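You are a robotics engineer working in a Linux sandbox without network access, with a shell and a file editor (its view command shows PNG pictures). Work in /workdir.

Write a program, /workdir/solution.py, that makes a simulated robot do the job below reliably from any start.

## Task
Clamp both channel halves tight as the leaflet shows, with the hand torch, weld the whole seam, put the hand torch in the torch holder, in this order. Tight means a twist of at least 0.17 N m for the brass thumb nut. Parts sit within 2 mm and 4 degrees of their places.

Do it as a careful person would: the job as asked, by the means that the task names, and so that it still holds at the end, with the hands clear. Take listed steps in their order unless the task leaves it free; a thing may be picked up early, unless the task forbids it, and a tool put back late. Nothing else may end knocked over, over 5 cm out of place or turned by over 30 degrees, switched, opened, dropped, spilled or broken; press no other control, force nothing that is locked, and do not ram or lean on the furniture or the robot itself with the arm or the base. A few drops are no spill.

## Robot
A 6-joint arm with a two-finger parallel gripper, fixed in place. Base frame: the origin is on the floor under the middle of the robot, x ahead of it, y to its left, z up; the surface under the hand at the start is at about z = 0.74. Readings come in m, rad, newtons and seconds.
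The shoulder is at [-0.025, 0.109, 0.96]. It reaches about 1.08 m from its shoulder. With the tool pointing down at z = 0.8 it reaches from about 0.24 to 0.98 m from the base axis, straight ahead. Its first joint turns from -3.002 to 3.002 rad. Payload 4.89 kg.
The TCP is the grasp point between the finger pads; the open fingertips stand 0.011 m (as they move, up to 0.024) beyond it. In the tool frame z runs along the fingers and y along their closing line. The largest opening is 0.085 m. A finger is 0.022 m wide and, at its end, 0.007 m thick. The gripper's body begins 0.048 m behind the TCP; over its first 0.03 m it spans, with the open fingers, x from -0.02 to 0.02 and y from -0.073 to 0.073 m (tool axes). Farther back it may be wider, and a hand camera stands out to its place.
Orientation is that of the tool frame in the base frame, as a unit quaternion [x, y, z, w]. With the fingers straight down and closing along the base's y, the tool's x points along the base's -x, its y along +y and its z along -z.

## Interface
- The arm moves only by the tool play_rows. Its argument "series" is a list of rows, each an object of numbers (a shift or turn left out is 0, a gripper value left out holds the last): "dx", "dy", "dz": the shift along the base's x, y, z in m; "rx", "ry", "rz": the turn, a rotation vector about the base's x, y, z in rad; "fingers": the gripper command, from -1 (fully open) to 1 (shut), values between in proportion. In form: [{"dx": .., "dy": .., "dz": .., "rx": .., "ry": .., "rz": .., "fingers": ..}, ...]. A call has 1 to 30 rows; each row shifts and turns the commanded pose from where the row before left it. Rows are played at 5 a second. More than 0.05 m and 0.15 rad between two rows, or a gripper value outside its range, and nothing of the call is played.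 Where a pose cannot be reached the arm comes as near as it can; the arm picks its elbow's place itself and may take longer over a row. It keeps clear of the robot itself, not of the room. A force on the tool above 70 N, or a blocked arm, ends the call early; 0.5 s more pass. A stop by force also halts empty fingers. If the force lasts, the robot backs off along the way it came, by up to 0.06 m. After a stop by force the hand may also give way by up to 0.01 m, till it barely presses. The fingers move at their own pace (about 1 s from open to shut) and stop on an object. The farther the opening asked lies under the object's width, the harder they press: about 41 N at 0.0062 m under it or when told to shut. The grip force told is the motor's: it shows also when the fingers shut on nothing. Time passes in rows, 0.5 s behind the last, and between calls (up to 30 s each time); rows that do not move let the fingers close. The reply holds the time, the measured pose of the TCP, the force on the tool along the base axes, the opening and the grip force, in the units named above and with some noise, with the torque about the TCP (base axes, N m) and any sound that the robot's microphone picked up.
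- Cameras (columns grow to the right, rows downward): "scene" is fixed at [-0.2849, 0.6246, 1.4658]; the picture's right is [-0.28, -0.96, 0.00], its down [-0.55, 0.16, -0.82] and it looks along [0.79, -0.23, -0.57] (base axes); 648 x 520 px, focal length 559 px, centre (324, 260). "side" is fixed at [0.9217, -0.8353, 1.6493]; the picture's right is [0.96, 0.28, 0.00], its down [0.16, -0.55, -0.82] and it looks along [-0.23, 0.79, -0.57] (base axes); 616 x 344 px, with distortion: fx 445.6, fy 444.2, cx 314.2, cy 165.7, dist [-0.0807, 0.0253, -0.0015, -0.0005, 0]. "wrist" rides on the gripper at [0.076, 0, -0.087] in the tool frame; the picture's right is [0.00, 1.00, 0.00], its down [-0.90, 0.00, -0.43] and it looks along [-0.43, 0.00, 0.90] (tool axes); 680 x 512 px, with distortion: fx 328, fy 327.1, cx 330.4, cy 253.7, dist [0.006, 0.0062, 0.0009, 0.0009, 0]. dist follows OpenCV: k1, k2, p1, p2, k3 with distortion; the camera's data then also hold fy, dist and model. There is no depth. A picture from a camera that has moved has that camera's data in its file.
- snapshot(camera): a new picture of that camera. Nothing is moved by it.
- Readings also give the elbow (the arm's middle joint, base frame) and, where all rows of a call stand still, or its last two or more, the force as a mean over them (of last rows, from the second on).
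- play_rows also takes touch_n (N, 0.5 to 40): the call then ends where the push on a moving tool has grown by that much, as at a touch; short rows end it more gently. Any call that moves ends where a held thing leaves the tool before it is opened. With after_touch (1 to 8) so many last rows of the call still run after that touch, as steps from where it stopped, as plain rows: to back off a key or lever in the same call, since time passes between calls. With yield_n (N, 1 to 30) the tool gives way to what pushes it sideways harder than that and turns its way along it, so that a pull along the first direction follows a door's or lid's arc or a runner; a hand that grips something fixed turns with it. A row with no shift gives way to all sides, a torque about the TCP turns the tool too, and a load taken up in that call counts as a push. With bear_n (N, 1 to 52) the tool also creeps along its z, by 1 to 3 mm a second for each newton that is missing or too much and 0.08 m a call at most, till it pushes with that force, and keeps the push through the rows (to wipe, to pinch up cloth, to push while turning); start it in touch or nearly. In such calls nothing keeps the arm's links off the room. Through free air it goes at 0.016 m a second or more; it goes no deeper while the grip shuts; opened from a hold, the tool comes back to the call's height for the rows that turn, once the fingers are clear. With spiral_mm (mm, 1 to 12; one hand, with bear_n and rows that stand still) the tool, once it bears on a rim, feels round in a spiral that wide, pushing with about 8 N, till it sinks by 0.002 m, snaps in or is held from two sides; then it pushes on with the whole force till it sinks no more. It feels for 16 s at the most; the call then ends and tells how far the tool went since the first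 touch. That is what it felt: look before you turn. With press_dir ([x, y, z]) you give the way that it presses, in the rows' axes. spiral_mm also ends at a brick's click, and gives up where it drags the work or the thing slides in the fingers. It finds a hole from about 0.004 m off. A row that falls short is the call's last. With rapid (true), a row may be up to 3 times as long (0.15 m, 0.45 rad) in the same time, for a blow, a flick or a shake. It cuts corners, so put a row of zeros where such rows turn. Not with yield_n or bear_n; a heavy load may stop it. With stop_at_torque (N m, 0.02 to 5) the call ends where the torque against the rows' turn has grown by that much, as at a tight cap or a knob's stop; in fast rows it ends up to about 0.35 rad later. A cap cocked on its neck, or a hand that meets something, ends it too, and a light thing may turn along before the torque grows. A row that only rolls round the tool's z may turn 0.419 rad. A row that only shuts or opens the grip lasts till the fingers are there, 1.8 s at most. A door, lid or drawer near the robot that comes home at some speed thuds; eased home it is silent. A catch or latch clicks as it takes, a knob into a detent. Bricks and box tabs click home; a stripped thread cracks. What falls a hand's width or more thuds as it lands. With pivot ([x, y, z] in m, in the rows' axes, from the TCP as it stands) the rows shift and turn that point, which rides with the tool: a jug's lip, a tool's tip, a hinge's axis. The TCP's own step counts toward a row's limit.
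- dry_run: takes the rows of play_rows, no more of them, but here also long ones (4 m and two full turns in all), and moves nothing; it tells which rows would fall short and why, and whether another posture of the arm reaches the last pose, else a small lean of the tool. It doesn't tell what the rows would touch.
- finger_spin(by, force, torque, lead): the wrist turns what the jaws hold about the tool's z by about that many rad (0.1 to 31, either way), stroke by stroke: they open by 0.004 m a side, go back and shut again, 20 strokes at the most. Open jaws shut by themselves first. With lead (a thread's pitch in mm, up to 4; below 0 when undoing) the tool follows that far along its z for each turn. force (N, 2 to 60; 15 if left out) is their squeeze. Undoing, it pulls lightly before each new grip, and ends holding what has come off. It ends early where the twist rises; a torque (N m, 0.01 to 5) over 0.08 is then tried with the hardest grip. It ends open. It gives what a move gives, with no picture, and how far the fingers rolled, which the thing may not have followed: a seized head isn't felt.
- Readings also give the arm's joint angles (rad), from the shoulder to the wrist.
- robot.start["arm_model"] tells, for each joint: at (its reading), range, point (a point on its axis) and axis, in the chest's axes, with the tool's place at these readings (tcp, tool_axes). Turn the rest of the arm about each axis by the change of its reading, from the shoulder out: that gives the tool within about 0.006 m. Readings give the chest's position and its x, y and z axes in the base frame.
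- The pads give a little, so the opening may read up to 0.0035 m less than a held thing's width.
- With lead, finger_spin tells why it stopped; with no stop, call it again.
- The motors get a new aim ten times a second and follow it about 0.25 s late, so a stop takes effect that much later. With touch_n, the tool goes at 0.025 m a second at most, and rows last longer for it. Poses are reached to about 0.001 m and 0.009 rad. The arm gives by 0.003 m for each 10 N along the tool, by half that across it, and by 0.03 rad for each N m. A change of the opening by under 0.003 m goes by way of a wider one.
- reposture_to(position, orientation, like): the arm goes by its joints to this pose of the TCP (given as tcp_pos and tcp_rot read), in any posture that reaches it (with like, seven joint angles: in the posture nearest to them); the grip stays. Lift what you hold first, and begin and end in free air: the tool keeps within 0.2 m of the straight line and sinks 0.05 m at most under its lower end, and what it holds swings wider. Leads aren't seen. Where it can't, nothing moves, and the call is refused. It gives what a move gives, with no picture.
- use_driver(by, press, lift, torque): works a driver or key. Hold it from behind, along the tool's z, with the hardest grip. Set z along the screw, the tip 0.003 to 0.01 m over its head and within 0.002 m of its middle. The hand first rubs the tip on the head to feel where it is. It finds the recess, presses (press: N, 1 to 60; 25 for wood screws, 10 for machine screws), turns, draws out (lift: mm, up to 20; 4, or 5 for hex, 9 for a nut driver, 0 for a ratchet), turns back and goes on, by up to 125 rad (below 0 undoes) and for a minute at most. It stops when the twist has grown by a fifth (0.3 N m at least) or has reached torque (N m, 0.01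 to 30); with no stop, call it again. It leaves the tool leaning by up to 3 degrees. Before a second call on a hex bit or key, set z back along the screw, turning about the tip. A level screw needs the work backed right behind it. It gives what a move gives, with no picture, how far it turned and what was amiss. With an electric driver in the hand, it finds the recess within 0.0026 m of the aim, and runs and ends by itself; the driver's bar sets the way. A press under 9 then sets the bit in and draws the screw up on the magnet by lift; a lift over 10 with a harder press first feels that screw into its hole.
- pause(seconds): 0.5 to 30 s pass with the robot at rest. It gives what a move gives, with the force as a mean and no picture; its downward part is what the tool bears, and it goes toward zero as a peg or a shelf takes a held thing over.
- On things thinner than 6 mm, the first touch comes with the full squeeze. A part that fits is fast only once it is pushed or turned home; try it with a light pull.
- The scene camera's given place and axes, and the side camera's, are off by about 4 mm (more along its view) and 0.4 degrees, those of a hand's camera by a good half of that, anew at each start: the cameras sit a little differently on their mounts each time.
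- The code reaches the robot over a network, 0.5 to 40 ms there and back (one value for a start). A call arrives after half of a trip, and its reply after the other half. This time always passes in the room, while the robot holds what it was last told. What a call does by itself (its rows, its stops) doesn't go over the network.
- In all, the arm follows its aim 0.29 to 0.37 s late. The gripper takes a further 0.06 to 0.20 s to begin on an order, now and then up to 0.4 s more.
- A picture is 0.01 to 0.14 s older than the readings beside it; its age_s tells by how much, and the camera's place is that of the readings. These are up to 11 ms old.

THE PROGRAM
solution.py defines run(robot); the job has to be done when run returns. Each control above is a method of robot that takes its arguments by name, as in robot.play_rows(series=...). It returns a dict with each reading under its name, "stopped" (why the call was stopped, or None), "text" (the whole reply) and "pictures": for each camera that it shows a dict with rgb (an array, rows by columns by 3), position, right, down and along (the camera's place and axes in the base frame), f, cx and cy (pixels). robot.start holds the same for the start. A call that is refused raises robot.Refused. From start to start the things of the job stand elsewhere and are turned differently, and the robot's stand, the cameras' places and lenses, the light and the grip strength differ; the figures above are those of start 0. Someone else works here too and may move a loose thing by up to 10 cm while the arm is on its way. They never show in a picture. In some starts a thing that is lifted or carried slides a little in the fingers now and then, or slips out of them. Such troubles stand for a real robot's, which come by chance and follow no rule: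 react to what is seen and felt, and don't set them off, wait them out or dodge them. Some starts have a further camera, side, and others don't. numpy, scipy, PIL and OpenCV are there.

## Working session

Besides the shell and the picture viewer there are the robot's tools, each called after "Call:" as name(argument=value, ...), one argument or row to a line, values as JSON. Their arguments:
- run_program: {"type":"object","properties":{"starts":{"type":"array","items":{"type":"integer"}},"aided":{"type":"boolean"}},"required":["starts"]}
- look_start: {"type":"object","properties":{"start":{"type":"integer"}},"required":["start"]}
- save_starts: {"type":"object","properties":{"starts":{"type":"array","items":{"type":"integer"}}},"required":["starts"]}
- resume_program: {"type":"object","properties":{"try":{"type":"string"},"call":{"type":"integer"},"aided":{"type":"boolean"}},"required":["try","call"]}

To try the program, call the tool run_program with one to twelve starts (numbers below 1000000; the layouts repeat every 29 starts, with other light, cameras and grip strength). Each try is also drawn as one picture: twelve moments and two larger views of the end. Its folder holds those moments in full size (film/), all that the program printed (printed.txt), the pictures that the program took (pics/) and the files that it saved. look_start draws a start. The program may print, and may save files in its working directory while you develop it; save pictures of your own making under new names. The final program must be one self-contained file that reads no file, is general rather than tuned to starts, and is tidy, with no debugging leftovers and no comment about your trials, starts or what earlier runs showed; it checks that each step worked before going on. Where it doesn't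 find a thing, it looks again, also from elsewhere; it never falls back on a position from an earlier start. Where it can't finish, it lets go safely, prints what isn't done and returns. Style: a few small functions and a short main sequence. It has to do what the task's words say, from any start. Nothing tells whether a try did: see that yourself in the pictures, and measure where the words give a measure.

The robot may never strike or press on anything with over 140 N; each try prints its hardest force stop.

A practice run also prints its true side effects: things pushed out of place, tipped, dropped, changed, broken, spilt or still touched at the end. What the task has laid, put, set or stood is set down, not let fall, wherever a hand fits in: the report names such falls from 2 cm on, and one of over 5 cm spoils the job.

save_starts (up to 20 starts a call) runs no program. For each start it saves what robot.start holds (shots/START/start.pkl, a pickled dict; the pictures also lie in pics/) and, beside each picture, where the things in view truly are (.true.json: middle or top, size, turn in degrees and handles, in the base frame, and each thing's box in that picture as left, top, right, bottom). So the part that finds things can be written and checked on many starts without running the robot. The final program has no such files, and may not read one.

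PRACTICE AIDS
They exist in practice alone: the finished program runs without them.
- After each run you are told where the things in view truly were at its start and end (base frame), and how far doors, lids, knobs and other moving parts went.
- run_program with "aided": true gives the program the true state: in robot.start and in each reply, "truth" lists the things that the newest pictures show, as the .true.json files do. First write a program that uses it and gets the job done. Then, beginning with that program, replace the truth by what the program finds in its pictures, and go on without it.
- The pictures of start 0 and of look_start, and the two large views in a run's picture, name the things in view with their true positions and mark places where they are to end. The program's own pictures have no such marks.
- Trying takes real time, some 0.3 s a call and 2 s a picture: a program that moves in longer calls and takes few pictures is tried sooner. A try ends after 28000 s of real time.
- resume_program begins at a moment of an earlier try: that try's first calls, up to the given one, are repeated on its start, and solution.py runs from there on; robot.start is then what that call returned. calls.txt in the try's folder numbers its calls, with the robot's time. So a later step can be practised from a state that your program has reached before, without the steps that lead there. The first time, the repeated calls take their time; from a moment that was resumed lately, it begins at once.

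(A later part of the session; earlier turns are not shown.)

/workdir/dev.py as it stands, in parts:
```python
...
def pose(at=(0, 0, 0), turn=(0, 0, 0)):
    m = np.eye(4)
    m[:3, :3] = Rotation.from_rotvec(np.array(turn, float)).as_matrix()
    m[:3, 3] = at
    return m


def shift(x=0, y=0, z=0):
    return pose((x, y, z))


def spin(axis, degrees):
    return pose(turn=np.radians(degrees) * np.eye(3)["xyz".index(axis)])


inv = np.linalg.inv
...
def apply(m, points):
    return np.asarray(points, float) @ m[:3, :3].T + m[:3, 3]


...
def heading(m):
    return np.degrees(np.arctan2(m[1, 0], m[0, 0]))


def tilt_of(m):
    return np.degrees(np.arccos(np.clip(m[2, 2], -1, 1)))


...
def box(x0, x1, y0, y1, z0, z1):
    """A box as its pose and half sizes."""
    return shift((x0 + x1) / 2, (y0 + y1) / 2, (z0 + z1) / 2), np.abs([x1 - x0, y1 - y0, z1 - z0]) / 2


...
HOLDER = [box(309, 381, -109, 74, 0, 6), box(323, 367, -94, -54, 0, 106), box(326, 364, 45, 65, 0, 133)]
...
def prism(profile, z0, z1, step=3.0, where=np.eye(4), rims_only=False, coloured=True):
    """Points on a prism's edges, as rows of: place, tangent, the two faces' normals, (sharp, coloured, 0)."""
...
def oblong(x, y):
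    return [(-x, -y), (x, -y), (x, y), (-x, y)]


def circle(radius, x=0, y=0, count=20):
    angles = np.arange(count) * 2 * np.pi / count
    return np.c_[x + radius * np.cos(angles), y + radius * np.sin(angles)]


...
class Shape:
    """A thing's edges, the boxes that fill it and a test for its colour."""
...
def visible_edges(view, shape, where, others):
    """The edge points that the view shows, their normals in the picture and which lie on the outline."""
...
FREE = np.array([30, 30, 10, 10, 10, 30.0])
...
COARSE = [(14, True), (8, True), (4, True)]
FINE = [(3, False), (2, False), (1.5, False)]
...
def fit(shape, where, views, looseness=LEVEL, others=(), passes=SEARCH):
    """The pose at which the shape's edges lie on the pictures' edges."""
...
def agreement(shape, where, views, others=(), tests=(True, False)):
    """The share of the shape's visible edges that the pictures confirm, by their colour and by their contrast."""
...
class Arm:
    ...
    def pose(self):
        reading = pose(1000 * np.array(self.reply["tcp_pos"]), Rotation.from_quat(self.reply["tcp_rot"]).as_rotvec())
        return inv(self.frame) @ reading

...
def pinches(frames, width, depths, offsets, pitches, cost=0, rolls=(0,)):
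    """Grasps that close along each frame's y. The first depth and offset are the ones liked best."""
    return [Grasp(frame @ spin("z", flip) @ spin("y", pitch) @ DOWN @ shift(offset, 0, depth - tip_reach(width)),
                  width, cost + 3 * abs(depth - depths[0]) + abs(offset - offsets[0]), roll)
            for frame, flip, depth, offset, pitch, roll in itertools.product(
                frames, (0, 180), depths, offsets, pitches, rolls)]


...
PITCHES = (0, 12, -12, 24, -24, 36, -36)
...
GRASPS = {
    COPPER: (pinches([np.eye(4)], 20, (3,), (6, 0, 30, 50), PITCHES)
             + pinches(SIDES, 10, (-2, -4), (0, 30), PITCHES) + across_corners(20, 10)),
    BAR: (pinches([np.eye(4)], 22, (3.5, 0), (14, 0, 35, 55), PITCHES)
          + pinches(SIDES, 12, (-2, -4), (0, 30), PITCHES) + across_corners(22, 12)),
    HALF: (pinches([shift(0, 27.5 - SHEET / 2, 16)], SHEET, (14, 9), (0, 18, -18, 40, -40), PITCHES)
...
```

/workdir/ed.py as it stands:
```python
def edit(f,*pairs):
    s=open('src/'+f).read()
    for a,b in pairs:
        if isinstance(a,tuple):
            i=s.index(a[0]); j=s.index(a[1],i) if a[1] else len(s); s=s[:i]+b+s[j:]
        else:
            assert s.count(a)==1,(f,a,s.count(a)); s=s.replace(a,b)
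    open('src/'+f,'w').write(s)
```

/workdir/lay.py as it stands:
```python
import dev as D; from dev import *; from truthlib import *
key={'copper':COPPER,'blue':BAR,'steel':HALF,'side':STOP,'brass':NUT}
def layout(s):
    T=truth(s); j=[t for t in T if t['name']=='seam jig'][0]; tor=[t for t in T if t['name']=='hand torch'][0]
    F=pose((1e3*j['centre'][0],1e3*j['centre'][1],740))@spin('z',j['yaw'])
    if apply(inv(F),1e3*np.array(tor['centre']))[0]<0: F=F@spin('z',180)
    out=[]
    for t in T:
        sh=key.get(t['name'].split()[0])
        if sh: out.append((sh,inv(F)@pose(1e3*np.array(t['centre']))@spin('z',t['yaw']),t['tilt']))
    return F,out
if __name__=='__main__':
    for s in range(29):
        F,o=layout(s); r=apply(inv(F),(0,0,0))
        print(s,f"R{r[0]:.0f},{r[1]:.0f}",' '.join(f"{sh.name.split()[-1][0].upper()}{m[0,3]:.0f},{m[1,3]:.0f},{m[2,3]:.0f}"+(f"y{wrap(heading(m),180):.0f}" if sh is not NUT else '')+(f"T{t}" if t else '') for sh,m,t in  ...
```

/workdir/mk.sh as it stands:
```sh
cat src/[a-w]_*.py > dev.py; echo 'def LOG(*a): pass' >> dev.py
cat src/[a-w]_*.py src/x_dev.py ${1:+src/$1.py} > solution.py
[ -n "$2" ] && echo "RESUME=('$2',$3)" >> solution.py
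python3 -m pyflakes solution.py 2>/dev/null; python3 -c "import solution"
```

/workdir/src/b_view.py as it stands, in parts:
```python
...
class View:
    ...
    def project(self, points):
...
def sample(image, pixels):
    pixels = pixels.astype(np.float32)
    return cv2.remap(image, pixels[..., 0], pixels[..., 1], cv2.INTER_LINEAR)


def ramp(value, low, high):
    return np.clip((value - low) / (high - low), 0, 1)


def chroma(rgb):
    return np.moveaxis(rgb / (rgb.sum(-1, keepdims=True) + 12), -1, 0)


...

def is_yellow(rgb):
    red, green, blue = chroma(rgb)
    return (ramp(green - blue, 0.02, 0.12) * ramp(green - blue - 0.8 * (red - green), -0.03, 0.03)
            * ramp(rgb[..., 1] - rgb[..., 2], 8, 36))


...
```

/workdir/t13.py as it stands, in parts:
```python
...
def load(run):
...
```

View /workdir/v/a.png

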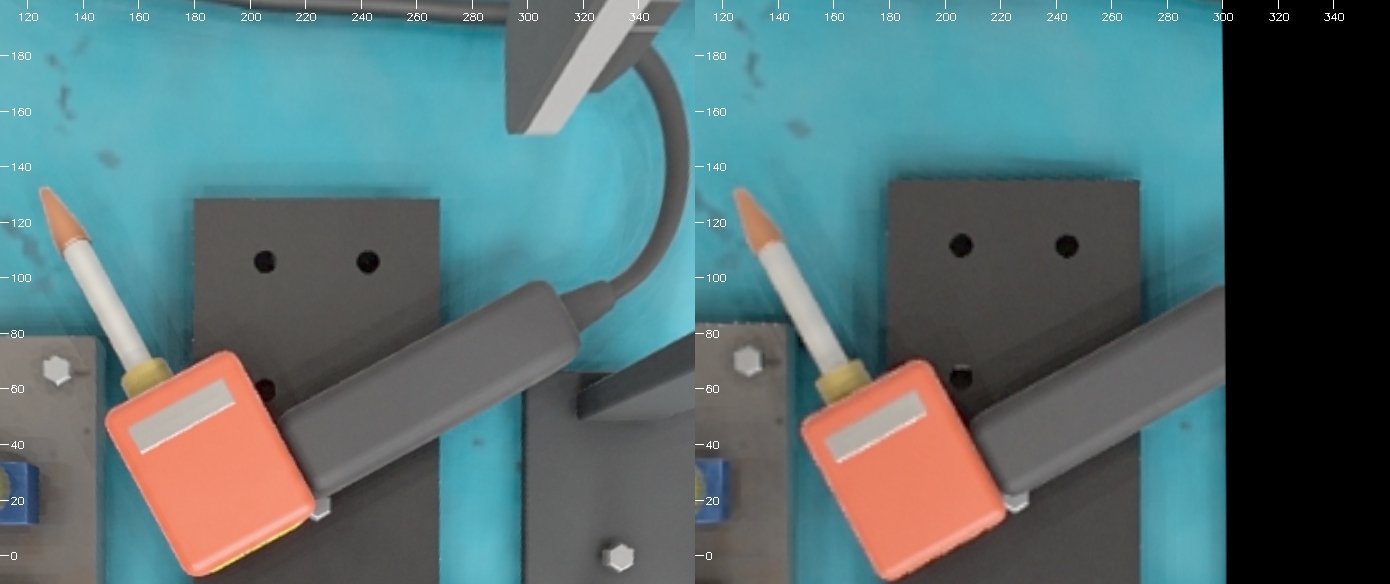

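```bash
cd /workdir && cat > src/j_x_fallen.py <<'EOF'


# ---------------------------------------------------------------- a torch that has slipped out

HEAD = shift(0, 5.5, 118)
FALLEN = Shape("fallen torch", [prism(oblong(17.3, 24.3), -29.3, 29.3, 2),
                                prism(circle(5, 0, -5.5), -96, -40, coloured=False),
                                prism(oblong(13, 55), -7.3, 23.3, where=shift(y=80), coloured=False)],
               [box(-17.3, 17.3, -24.3, 24.3, -29.3, 29.3), box(-3.5, 3.5, -9, -2, -118, -29),
                box(-13, 13, 25, 135, -7.3, 23.3)], is_red)
GRASPS[FALLEN] = (pinches([shift(0, 10, 8) @ spin("z", 90)], 36, (10, 0), (0, 10, -10), PITCHES + (48, -48))
                  + pinches([shift(0, y, 8) @ spin("y", a) @ spin("z", 90) for y in (48, 64) for a in (90, -90)],
                            32, (9, 4), (0,), (0,), 20))


def likeliest(guesses, views):
    """The agreement and pose of the torch, fitted from the best of these guesses."""
    rough = [fit(FALLEN, guess, views, FREE, HOLDER[1:], COARSE) for guess in guesses]
    rough.sort(key=lambda where: -agreement(FALLEN, where, views, HOLDER[1:]))
    fine = [fit(FALLEN, where, views, FREE, HOLDER[1:], [(8, False), (5, False)] + FINE) for where in rough[:12]]
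    return max(((agreement(FALLEN, where, views, HOLDER[1:]), where) for where in fine), key=lambda t: t[0])


def red_spot(views):
    """The point over the bench where the views agree most on the red of the torch's head."""
    points = np.mgrid[-200:500:6, -220:280:6, 15:200:6].reshape(3, 117, -1).transpose(1, 2, 0)
    votes = sum(sample(cv2.blur(is_red(v.rgb), (45, 45)), v.project(points)) for v in views)
    return points[votes > 0.95 * votes.max()].mean(0)
EOF
cat > /tmp/e.py <<'EOF'
from ed import edit
edit('b_view.py',('def is_yellow(rgb):','''def is_red(rgb):
    red, green, blue = chroma(rgb)
    return ramp(red - green, 0.1, 0.3)


def is_yellow(rgb):'''))
EOF
PYTHONPATH=. python3 /tmp/e.py; sh mk.sh; cat > t35.py <<'EOF'
from t13 import *
import time,sys
def draw(v,where):
    im=np.clip(255*(v.rgb/200)**0.7,0,255).astype(np.uint8)[...,::-1].copy()
    l,px,n,o=visible_edges(v,FALLEN,where,HOLDER[1:])
    for p in px: cv2.circle(im,(int(round(p[0])),int(round(p[1]))),1,(0,255,0),-1)
    c=v.project(where[None,:3,3])[0].astype(int); x=int(np.clip(c[0]-170,0,340)); y=int(np.clip(c[1]-170,0,172)); return im[y:y+340,x:x+340]
if __name__=='__main__':
  rows=[]
  for run,cs in (('034_start73',(470,472,474,476)),('033_start73',(466,469,481,483))):
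    V=load(run); views=[V[c] for c in cs]; t0=time.time()
    spot=red_spot(views); t1=time.time()
    turns=Rotation.create_group('I').as_rotvec()
    s,w=likeliest([pose(spot,t) for t in turns],views[1:])
    print(spot,s,w[:3,3],heading(w),tilt_of(w),apply(w@inv(HEAD),[0,71.5,74]),t1-t0,time.time()-t1)
    rows.append(np.hstack([draw(v,w) for v in views]))
  cv2.imwrite('v/a.png',np.vstack(rows))
EOF
python3 t35.py
```

```text
[190.     25.838  38.189] 0.6322626496033127 [187.25   29.529  30.448] 162.38570016105248 93.0338238386023 [224.764  99.411  29.364] 0.0990290641784668 9.20759892463684
[302.267  17.6   140.733] 0.4235304427169059 [303.844  29.72  142.899] 167.2847437932745 157.50854563233176 [321.433 105.501 158.387] 0.06039690971374512 8.768141031265259
```

View /workdir/v/a.png

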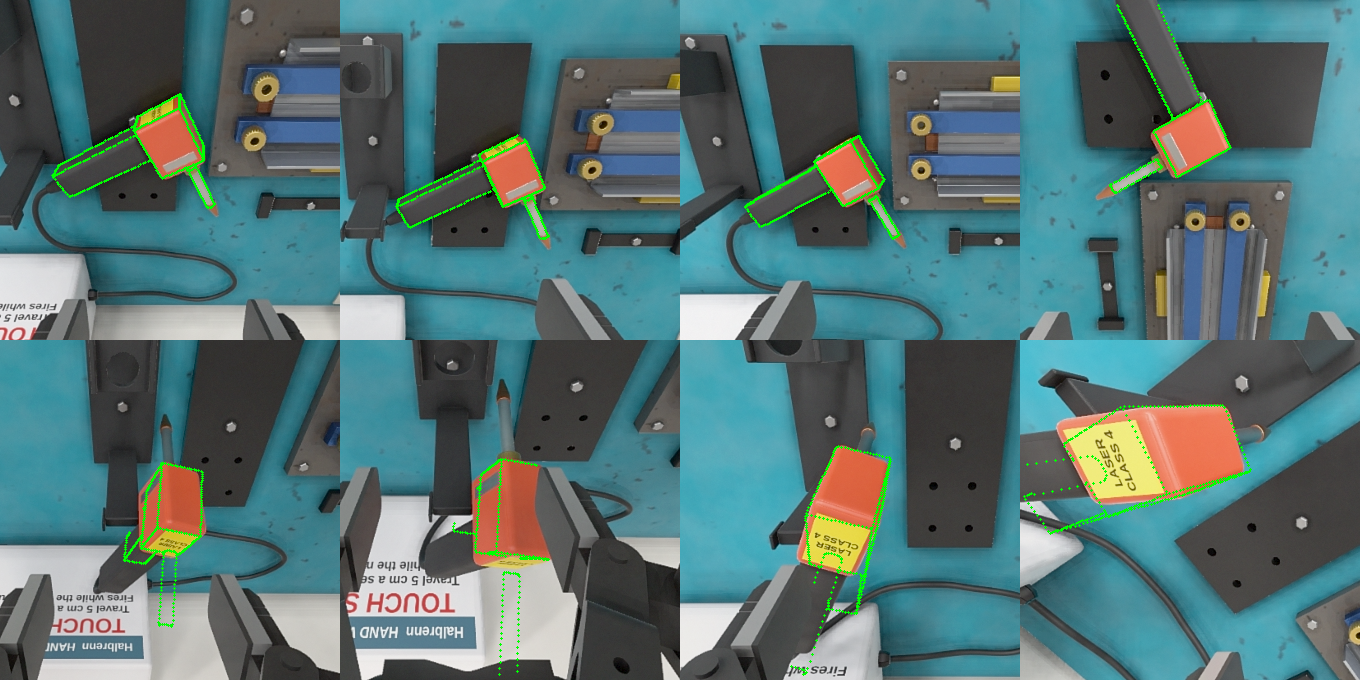

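```bash
cd /workdir && ls && wc -l src/* && cat mk.sh && cat src/a_geom.py src/b_view.py
```

```text
ba.py
base.py
dev.py
dl.py
ed.py
ex1.py
ex2.py
fake.py
geo.py
he4.npy
lay.py
lg.sh
mk.sh
mont.py
ov.py
ov2.py
pics
runs
shots
show.py
solution.py
src
src_bak1
start0
summ.py
t1.py
t10.py
t11.py
t12.py
t13.py
t14.py
t15.py
t16.py
t17.py
t18.py
t19.py
t2.py
t20.py
t21.py
t22.py
t23.py
t24.py
t25.py
t26.py
t27.py
t28.py
t29.py
t3.py
t30.py
t31.py
t32.py
t33.py
t34.py
t35.py
t4.py
t5.py
t6.py
t7.py
t8.py
t9.py
tl.py
tr.py
truthlib.py
v
  160 src/a_geom.py
  134 src/b_view.py
  176 src/c_fit.py
  280 src/d_arm.py
  293 src/e_parts.py
  192 src/f_grasp.py
  157 src/g_hand.py
   82 src/h_jig.py
  126 src/i_nuts.py
  141 src/j_weld.py
   28 src/j_x_fallen.py
   94 src/k_main.py
   44 src/x_collect.py
   50 src/x_dev.py
   44 src/y_base.py
   15 src/y_drop.py
   53 src/y_exp.py
    1 src/y_none.py
   13 src/y_tmp.py
 2083 total
cat src/[a-w]_*.py > dev.py; echo 'def LOG(*a): pass' >> dev.py
cat src/[a-w]_*.py src/x_dev.py ${1:+src/$1.py} > solution.py
[ -n "$2" ] && echo "RESUME=('$2',$3)" >> solution.py
python3 -m pyflakes solution.py 2>/dev/null; python3 -c "import solution"
"""Set up the seam jig as its leaflet shows, weld the seam and put the torch back.

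Lengths are in mm. Poses are 4 x 4 matrices in the jig's frame: the origin is on the bench under
the jig's middle, x runs along the seam toward the torch holder, y away from the robot, z up.
"""
import contextlib
import functools
import heapq
import itertools

import cv2
import numpy as np
from scipy.optimize import least_squares
from scipy.spatial.transform import Rotation


class Trouble(Exception):
    """A step did not work."""


class Unreachable(Trouble):
    """The hand cannot get to a pose; nothing has moved."""


class Unfit(Trouble):
    """A step did not work, and trying it again would not help."""


# ---------------------------------------------------------------- geometry

def pose(at=(0, 0, 0), turn=(0, 0, 0)):
    m = np.eye(4)
    m[:3, :3] = Rotation.from_rotvec(np.array(turn, float)).as_matrix()
    m[:3, 3] = at
    return m


def shift(x=0, y=0, z=0):
    return pose((x, y, z))


def spin(axis, degrees):
    return pose(turn=np.radians(degrees) * np.eye(3)["xyz".index(axis)])


inv = np.linalg.inv
norm = np.linalg.norm
DOWN = spin("y", 180)


def apply(m, points):
    return np.asarray(points, float) @ m[:3, :3].T + m[:3, 3]


def turn_of(m):
    return Rotation.from_matrix(m[:3, :3]).as_rotvec()


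def heading(m):
    return np.degrees(np.arctan2(m[1, 0], m[0, 0]))


def tilt_of(m):
    return np.degrees(np.arccos(np.clip(m[2, 2], -1, 1)))


def wrap(degrees, period=360):
    return (degrees + period / 2) % period - period / 2


def box(x0, x1, y0, y1, z0, z1):
    """A box as its pose and half sizes."""
    return shift((x0 + x1) / 2, (y0 + y1) / 2, (z0 + z1) / 2), np.abs([x1 - x0, y1 - y0, z1 - z0]) / 2


def moved(m, boxes):
    return [(m @ where, half) for where, half in boxes]


def corners(boxes):
    signs = np.array(list(itertools.product((-1, 1), repeat=3)))
    return np.vstack([apply(where, signs * half) for where, half in boxes])


def skin(boxes, step):
    """Points on the boxes' faces."""
    points = []
    for where, half in boxes:
        axes = [np.linspace(-h, h, int(np.ceil(2 * h / step)) + 1) for h in half]
        grid = np.stack(np.meshgrid(*axes), -1).reshape(-1, 3)
        points.append(apply(where, grid[np.isclose(abs(grid), half).any(1)]))
    return np.vstack(points)


def distance(points, boxes):
    """Each point's distance from the nearest box, negative inside."""
    best, columns = np.full(len(points), 1e3), np.transpose(points)
    for where, half in boxes:
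        out = abs(where[:3, :3].T @ (columns - where[:3, 3:])) - half[:, None]
        best = np.minimum(best, np.sqrt((np.maximum(out, 0) ** 2).sum(0)) + np.minimum(out.max(0), 0))
    return best


def hidden(points, eye, boxes):
    """Which points a box hides from the eye."""
    blocked = np.zeros(len(points), bool)
    for where, half in boxes:
        start = (points - where[:3, 3]) @ where[:3, :3]
        way = (eye - points) @ where[:3, :3] + 1e-9
        a, b = (-half - start) / way, (half - start) / way
        enter, leave = np.minimum(a, b).max(1), np.maximum(a, b).min(1)
        blocked |= (enter < leave) & (leave > 0) & (enter < 1)
    return blocked


# ---------------------------------------------------------------- the station and the hand

BENCH_HEIGHT = 740
PLATE_TOP = 15
PLATE = box(-140, 140, -85, 85, 0, PLATE_TOP)
SIGNS = [(1, 1), (1, -1), (-1, 1), (-1, -1)]
STUD_X, STUD_Y, STUD_TOP = 105, 24, 38
HOLE_X, HOLE_Y = 20, 62.15
STOP_RACK = box(175, 275, -100, 140, 0, 12)
JIG = ([box(-140, 140, -85, 85, 0, 5)]
       + [box(20 * i, 140 * i, 10.3 * j, 85 * j, 0, PLATE_TOP) for i, j in SIGNS]
       + [box(-20, 20, 34 * j, 85 * j, 0, PLATE_TOP) for j in (1, -1)]
       + [box(100.5 * i, 140 * i, -11, 11, 0, PLATE_TOP) for i in (1, -1)])
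FITTINGS = ([box(101 * i, 109 * i, 20 * j, 28 * j, 15, STUD_TOP) for i, j in SIGNS]
            + [box(86 * i, 91 * i, 41 * j, 47 * j, 15, 20) for i, j in SIGNS]
            + [box(121 * i, 131 * i, 66 * j, 76 * j, 15, 19) for i, j in SIGNS]
            + [box(220, 230, 15, 25, 12, 16), box(340, 350, -106, -96, 6, 10), box(340, 350, -10, 0, 6, 10)])
RACKS = [STOP_RACK, box(-346, -330, 46, 134, 0, 12), box(-228, -212, 46, 134, 0, 12),
         box(-330, -228, 79, 101, 0, 5), box(-65, -50, 111, 159, 0, 12), box(50, 65, 111, 159, 0, 12),
         box(-50, 50, 124, 146, 0, 5)]
HOLDER = [box(309, 381, -109, 74, 0, 6), box(323, 367, -94, -54, 0, 106), box(326, 364, 45, 65, 0, 133)]
TORCH_AT_REST = [box(327, 363, -90, -40, 103, 163), box(330, 360, -40, 70, 128, 158),
                 box(338, 352, 70, 125, 115, 151)]
ROOM = [box(310, 580, 222, 370, 0, 190), box(-900, 900, 365, 465, 0, 900),
        (shift(-370, 160, 0) @ spin("x", -26) @ shift(0, 40, 150), np.array([222, 40, 150]))]
BENCH = box(-900, 900, -450, 400, -50, 0)
STATION = JIG + FITTINGS + RACKS + HOLDER + TORCH_AT_REST + ROOM
LENS = shift(75.5, 0, -87) @ spin("y", -25.5) @ spin("z", 90)


def tip_reach(opening):
    """How far the fingertips stand beyond the TCP."""
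    return 11 + 57.15 * (np.sqrt(1 - (0.651 - (85 - opening) / 114.3) ** 2) - 0.759)


def finger_boxes(opening):
    h, e = opening / 2, tip_reach(opening)
    return [b for s in (1, -1) for b in (
        box(-11, 11, s * h, s * (h + 7.5), e - 42, e),
        box(-8, 8, s * (h + 7), s * (h + 13.5), e - 45, e - 6),
        box(-20, 20, s * (h - 2), s * (h + 31), e - 70, e - 42))]


PALM = [box(-20, 20, -66, 66, -105, -58), box(-36, 36, -38, 38, -290, -68), box(-70, -35, -28, 28, -135, -70)]
CAMERA_BODY = [box(58, 105, -22, 22, -128, -78), box(35, 70, -10, 10, -138, -105)]


# ---------------------------------------------------------------- pictures

def camera_pose(picture):
    axes = np.array([picture[k] for k in ("right", "down", "along")]).T
    return pose(1000 * np.array(picture["position"]), Rotation.from_matrix(axes).as_rotvec())


class View:
    """A picture with its camera's model. The hand's camera is placed by the tool's pose and its lens on it."""

    def __init__(self, picture, tool=None, lens=None, opening=85):
        self.rgb = picture["rgb"].astype(np.float32)
        self.focal = np.array([picture["f"], picture.get("fy", picture["f"])])
        self.centre = np.array([picture["cx"], picture["cy"]])
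        self.dist = np.array(picture.get("dist", np.zeros(5)), float)
        self.told = camera_pose(picture) if tool is None else tool @ lens
        self.told_tool, self.opening = tool, opening
        bench = self.rgb[is_not_bench(self.rgb) < 0.1]
        self.gain = 150 / np.median(bench[:, 1]) if len(bench) > 3000 else 1.0
        self.place(np.eye(4), np.zeros(6))

    def place(self, frame, mount):
        """Put the camera into the given frame, with its mount's error taken out."""
        self.pose = inv(frame) @ self.told @ pose(mount[:3], mount[3:] / 100)
        self.eye = self.pose[:3, 3]
        self.hand = []
        if self.told_tool is not None:
            self.tool = inv(frame) @ self.told_tool
            self.hand = moved(self.tool, finger_boxes(self.opening) + PALM[:2])
        return self

    def project(self, points):
        q = (points - self.eye) @ self.pose[:3, :3]
        depth = np.maximum(q[..., 2], 1e-3)
        x, y = q[..., 0] / depth, q[..., 1] / depth
        r = x * x + y * y
        k1, k2, p1, p2, k3 = self.dist
        gain = 1 + r * (k1 + r * (k2 + r * k3))
        bent = np.stack([x * gain + 2 * p1 * x * y + p2 * (r + 2 * x * x),
                         y * gain + p1 * (r + 2 * y * y) + 2 * p2 * x * y], -1)
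        return np.clip(bent * self.focal + self.centre, -1e4, 1e4)

    def on_level(self, pixels, z):
        """Where the pixels' rays meet the height z."""
        matrix = np.array([[self.focal[0], 0, self.centre[0]], [0, self.focal[1], self.centre[1]], [0, 0, 1]])
        flat = cv2.undistortPoints(np.array(pixels, float).reshape(-1, 1, 2), matrix, self.dist)[:, 0]
        rays = np.c_[flat, np.ones(len(flat))] @ self.pose[:3, :3].T
        return self.eye + rays * ((z - self.eye[2]) / np.minimum(rays[:, 2], -1e-3))[:, None]

    def sees(self, points, boxes=(), border=4):
        pixels = self.project(points)
        inside = ((pixels > border) & (pixels < np.array(self.rgb.shape[1::-1]) - 1 - border)).all(1)
        return inside & ~hidden(points, self.eye, self.hand + list(boxes))


def sample(image, pixels):
    pixels = pixels.astype(np.float32)
    return cv2.remap(image, pixels[..., 0], pixels[..., 1], cv2.INTER_LINEAR)


def ramp(value, low, high):
    return np.clip((value - low) / (high - low), 0, 1)


def chroma(rgb):
    return np.moveaxis(rgb / (rgb.sum(-1, keepdims=True) + 12), -1, 0)


def is_not_bench(rgb):
    red, green, blue = chroma(rgb)
    return np.maximum(1 - ramp(green - red, 0.04, 0.2), ramp(blue - green, 0.09, 0.15))


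def is_blue(rgb):
    red, green, blue = chroma(rgb)
    return ramp(blue - green - 0.25 * np.maximum(green - red, 0), 0.03, 0.14)


def is_copper(rgb):
    red, green, blue = chroma(rgb)
    return ramp(rgb[..., 0] - rgb[..., 1], 30, 70) * ramp(red - green - 0.8 * (green - blue), -0.02, 0.06)


def is_red(rgb):
    red, green, blue = chroma(rgb)
    return ramp(red - green, 0.1, 0.3)


def is_yellow(rgb):
    red, green, blue = chroma(rgb)
    return (ramp(green - blue, 0.02, 0.12) * ramp(green - blue - 0.8 * (red - green), -0.03, 0.03)
            * ramp(rgb[..., 1] - rgb[..., 2], 8, 36))


def is_steel(rgb):
    red, green, blue = chroma(rgb)
    return ramp(blue - red, -0.038, -0.012) * (1 - ramp(blue - red, 0.06, 0.24)) * ramp(rgb[..., 2], 50, 105)


def white_balance(views):
    """The gains for red, green and blue that give the jig's plate its usual tint."""
    points = np.array([(x, y, PLATE_TOP) for x in range(-120, 121, 8) for y in (-70, -55, -45, 45, 55, 70)], float)
    colours = np.vstack([sample(v.rgb, v.project(points)[None])[0][v.sees(points)] for v in views])
    return (np.median(colours[:, 0] / (colours[:, 2] + 1e-3)) / 1.15) ** np.array([-0.5, 0, 0.5], np.float32)


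def spot_jig(view):
    """The jig's rough pose in the view's frame, and how well the plate and its rack match."""
    step, half = 5, 80
    xs, ys = np.arange(-700, 1500, step), np.arange(-1400, 1400, step)
    grid = np.stack(np.broadcast_arrays(xs[None], ys[:, None], PLATE_TOP), -1).astype(float)
    seen = view.sees(grid.reshape(-1, 3)).reshape(grid.shape[:2])
    rgb = sample(view.rgb, view.project(grid))
    red, green, blue = chroma(rgb)
    teal = ramp(np.minimum(green, blue) - red, 0.08, 0.16) * seen
    light = rgb[..., 1] / np.median(rgb[..., 1][teal > 0.5]) if teal.max() > 0.5 else teal
    dull = (1 - teal) * seen * (1 - ramp(light, 0.9, 1.2))
    maps = [teal, dull * ramp(light, 0.25, 0.4), dull * (1 - ramp(light, 0.3, 0.5))]
    cells = np.arange(-half, half + 1) * step
    cells = np.stack(np.broadcast_arrays(cells[None], cells[:, None], 0), -1).reshape(-1, 3)
    best = (-1, None)
    for yaw in range(0, 360, 3):
        local = apply(spin("z", -yaw), cells)
        plate, rack = distance(local, [PLATE]), distance(local, [STOP_RACK])
        rim = np.minimum(plate, rack)
        zones = [(rim > 8) & (rim < 28), plate <= 0, rack <= 0]
        score = sum(share * cv2.filter2D(m.astype(np.float32), -1, (z / z.sum()).reshape(2 * half + 1, -1))
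                    for share, m, z in zip((0.5, 0.3, 0.2), maps, zones))
        row, column = np.unravel_index(score.argmax(), score.shape)
        if score.max() > best[0]:
            best = (score.max(), shift(xs[column], ys[row]) @ spin("z", yaw))
    return best
```

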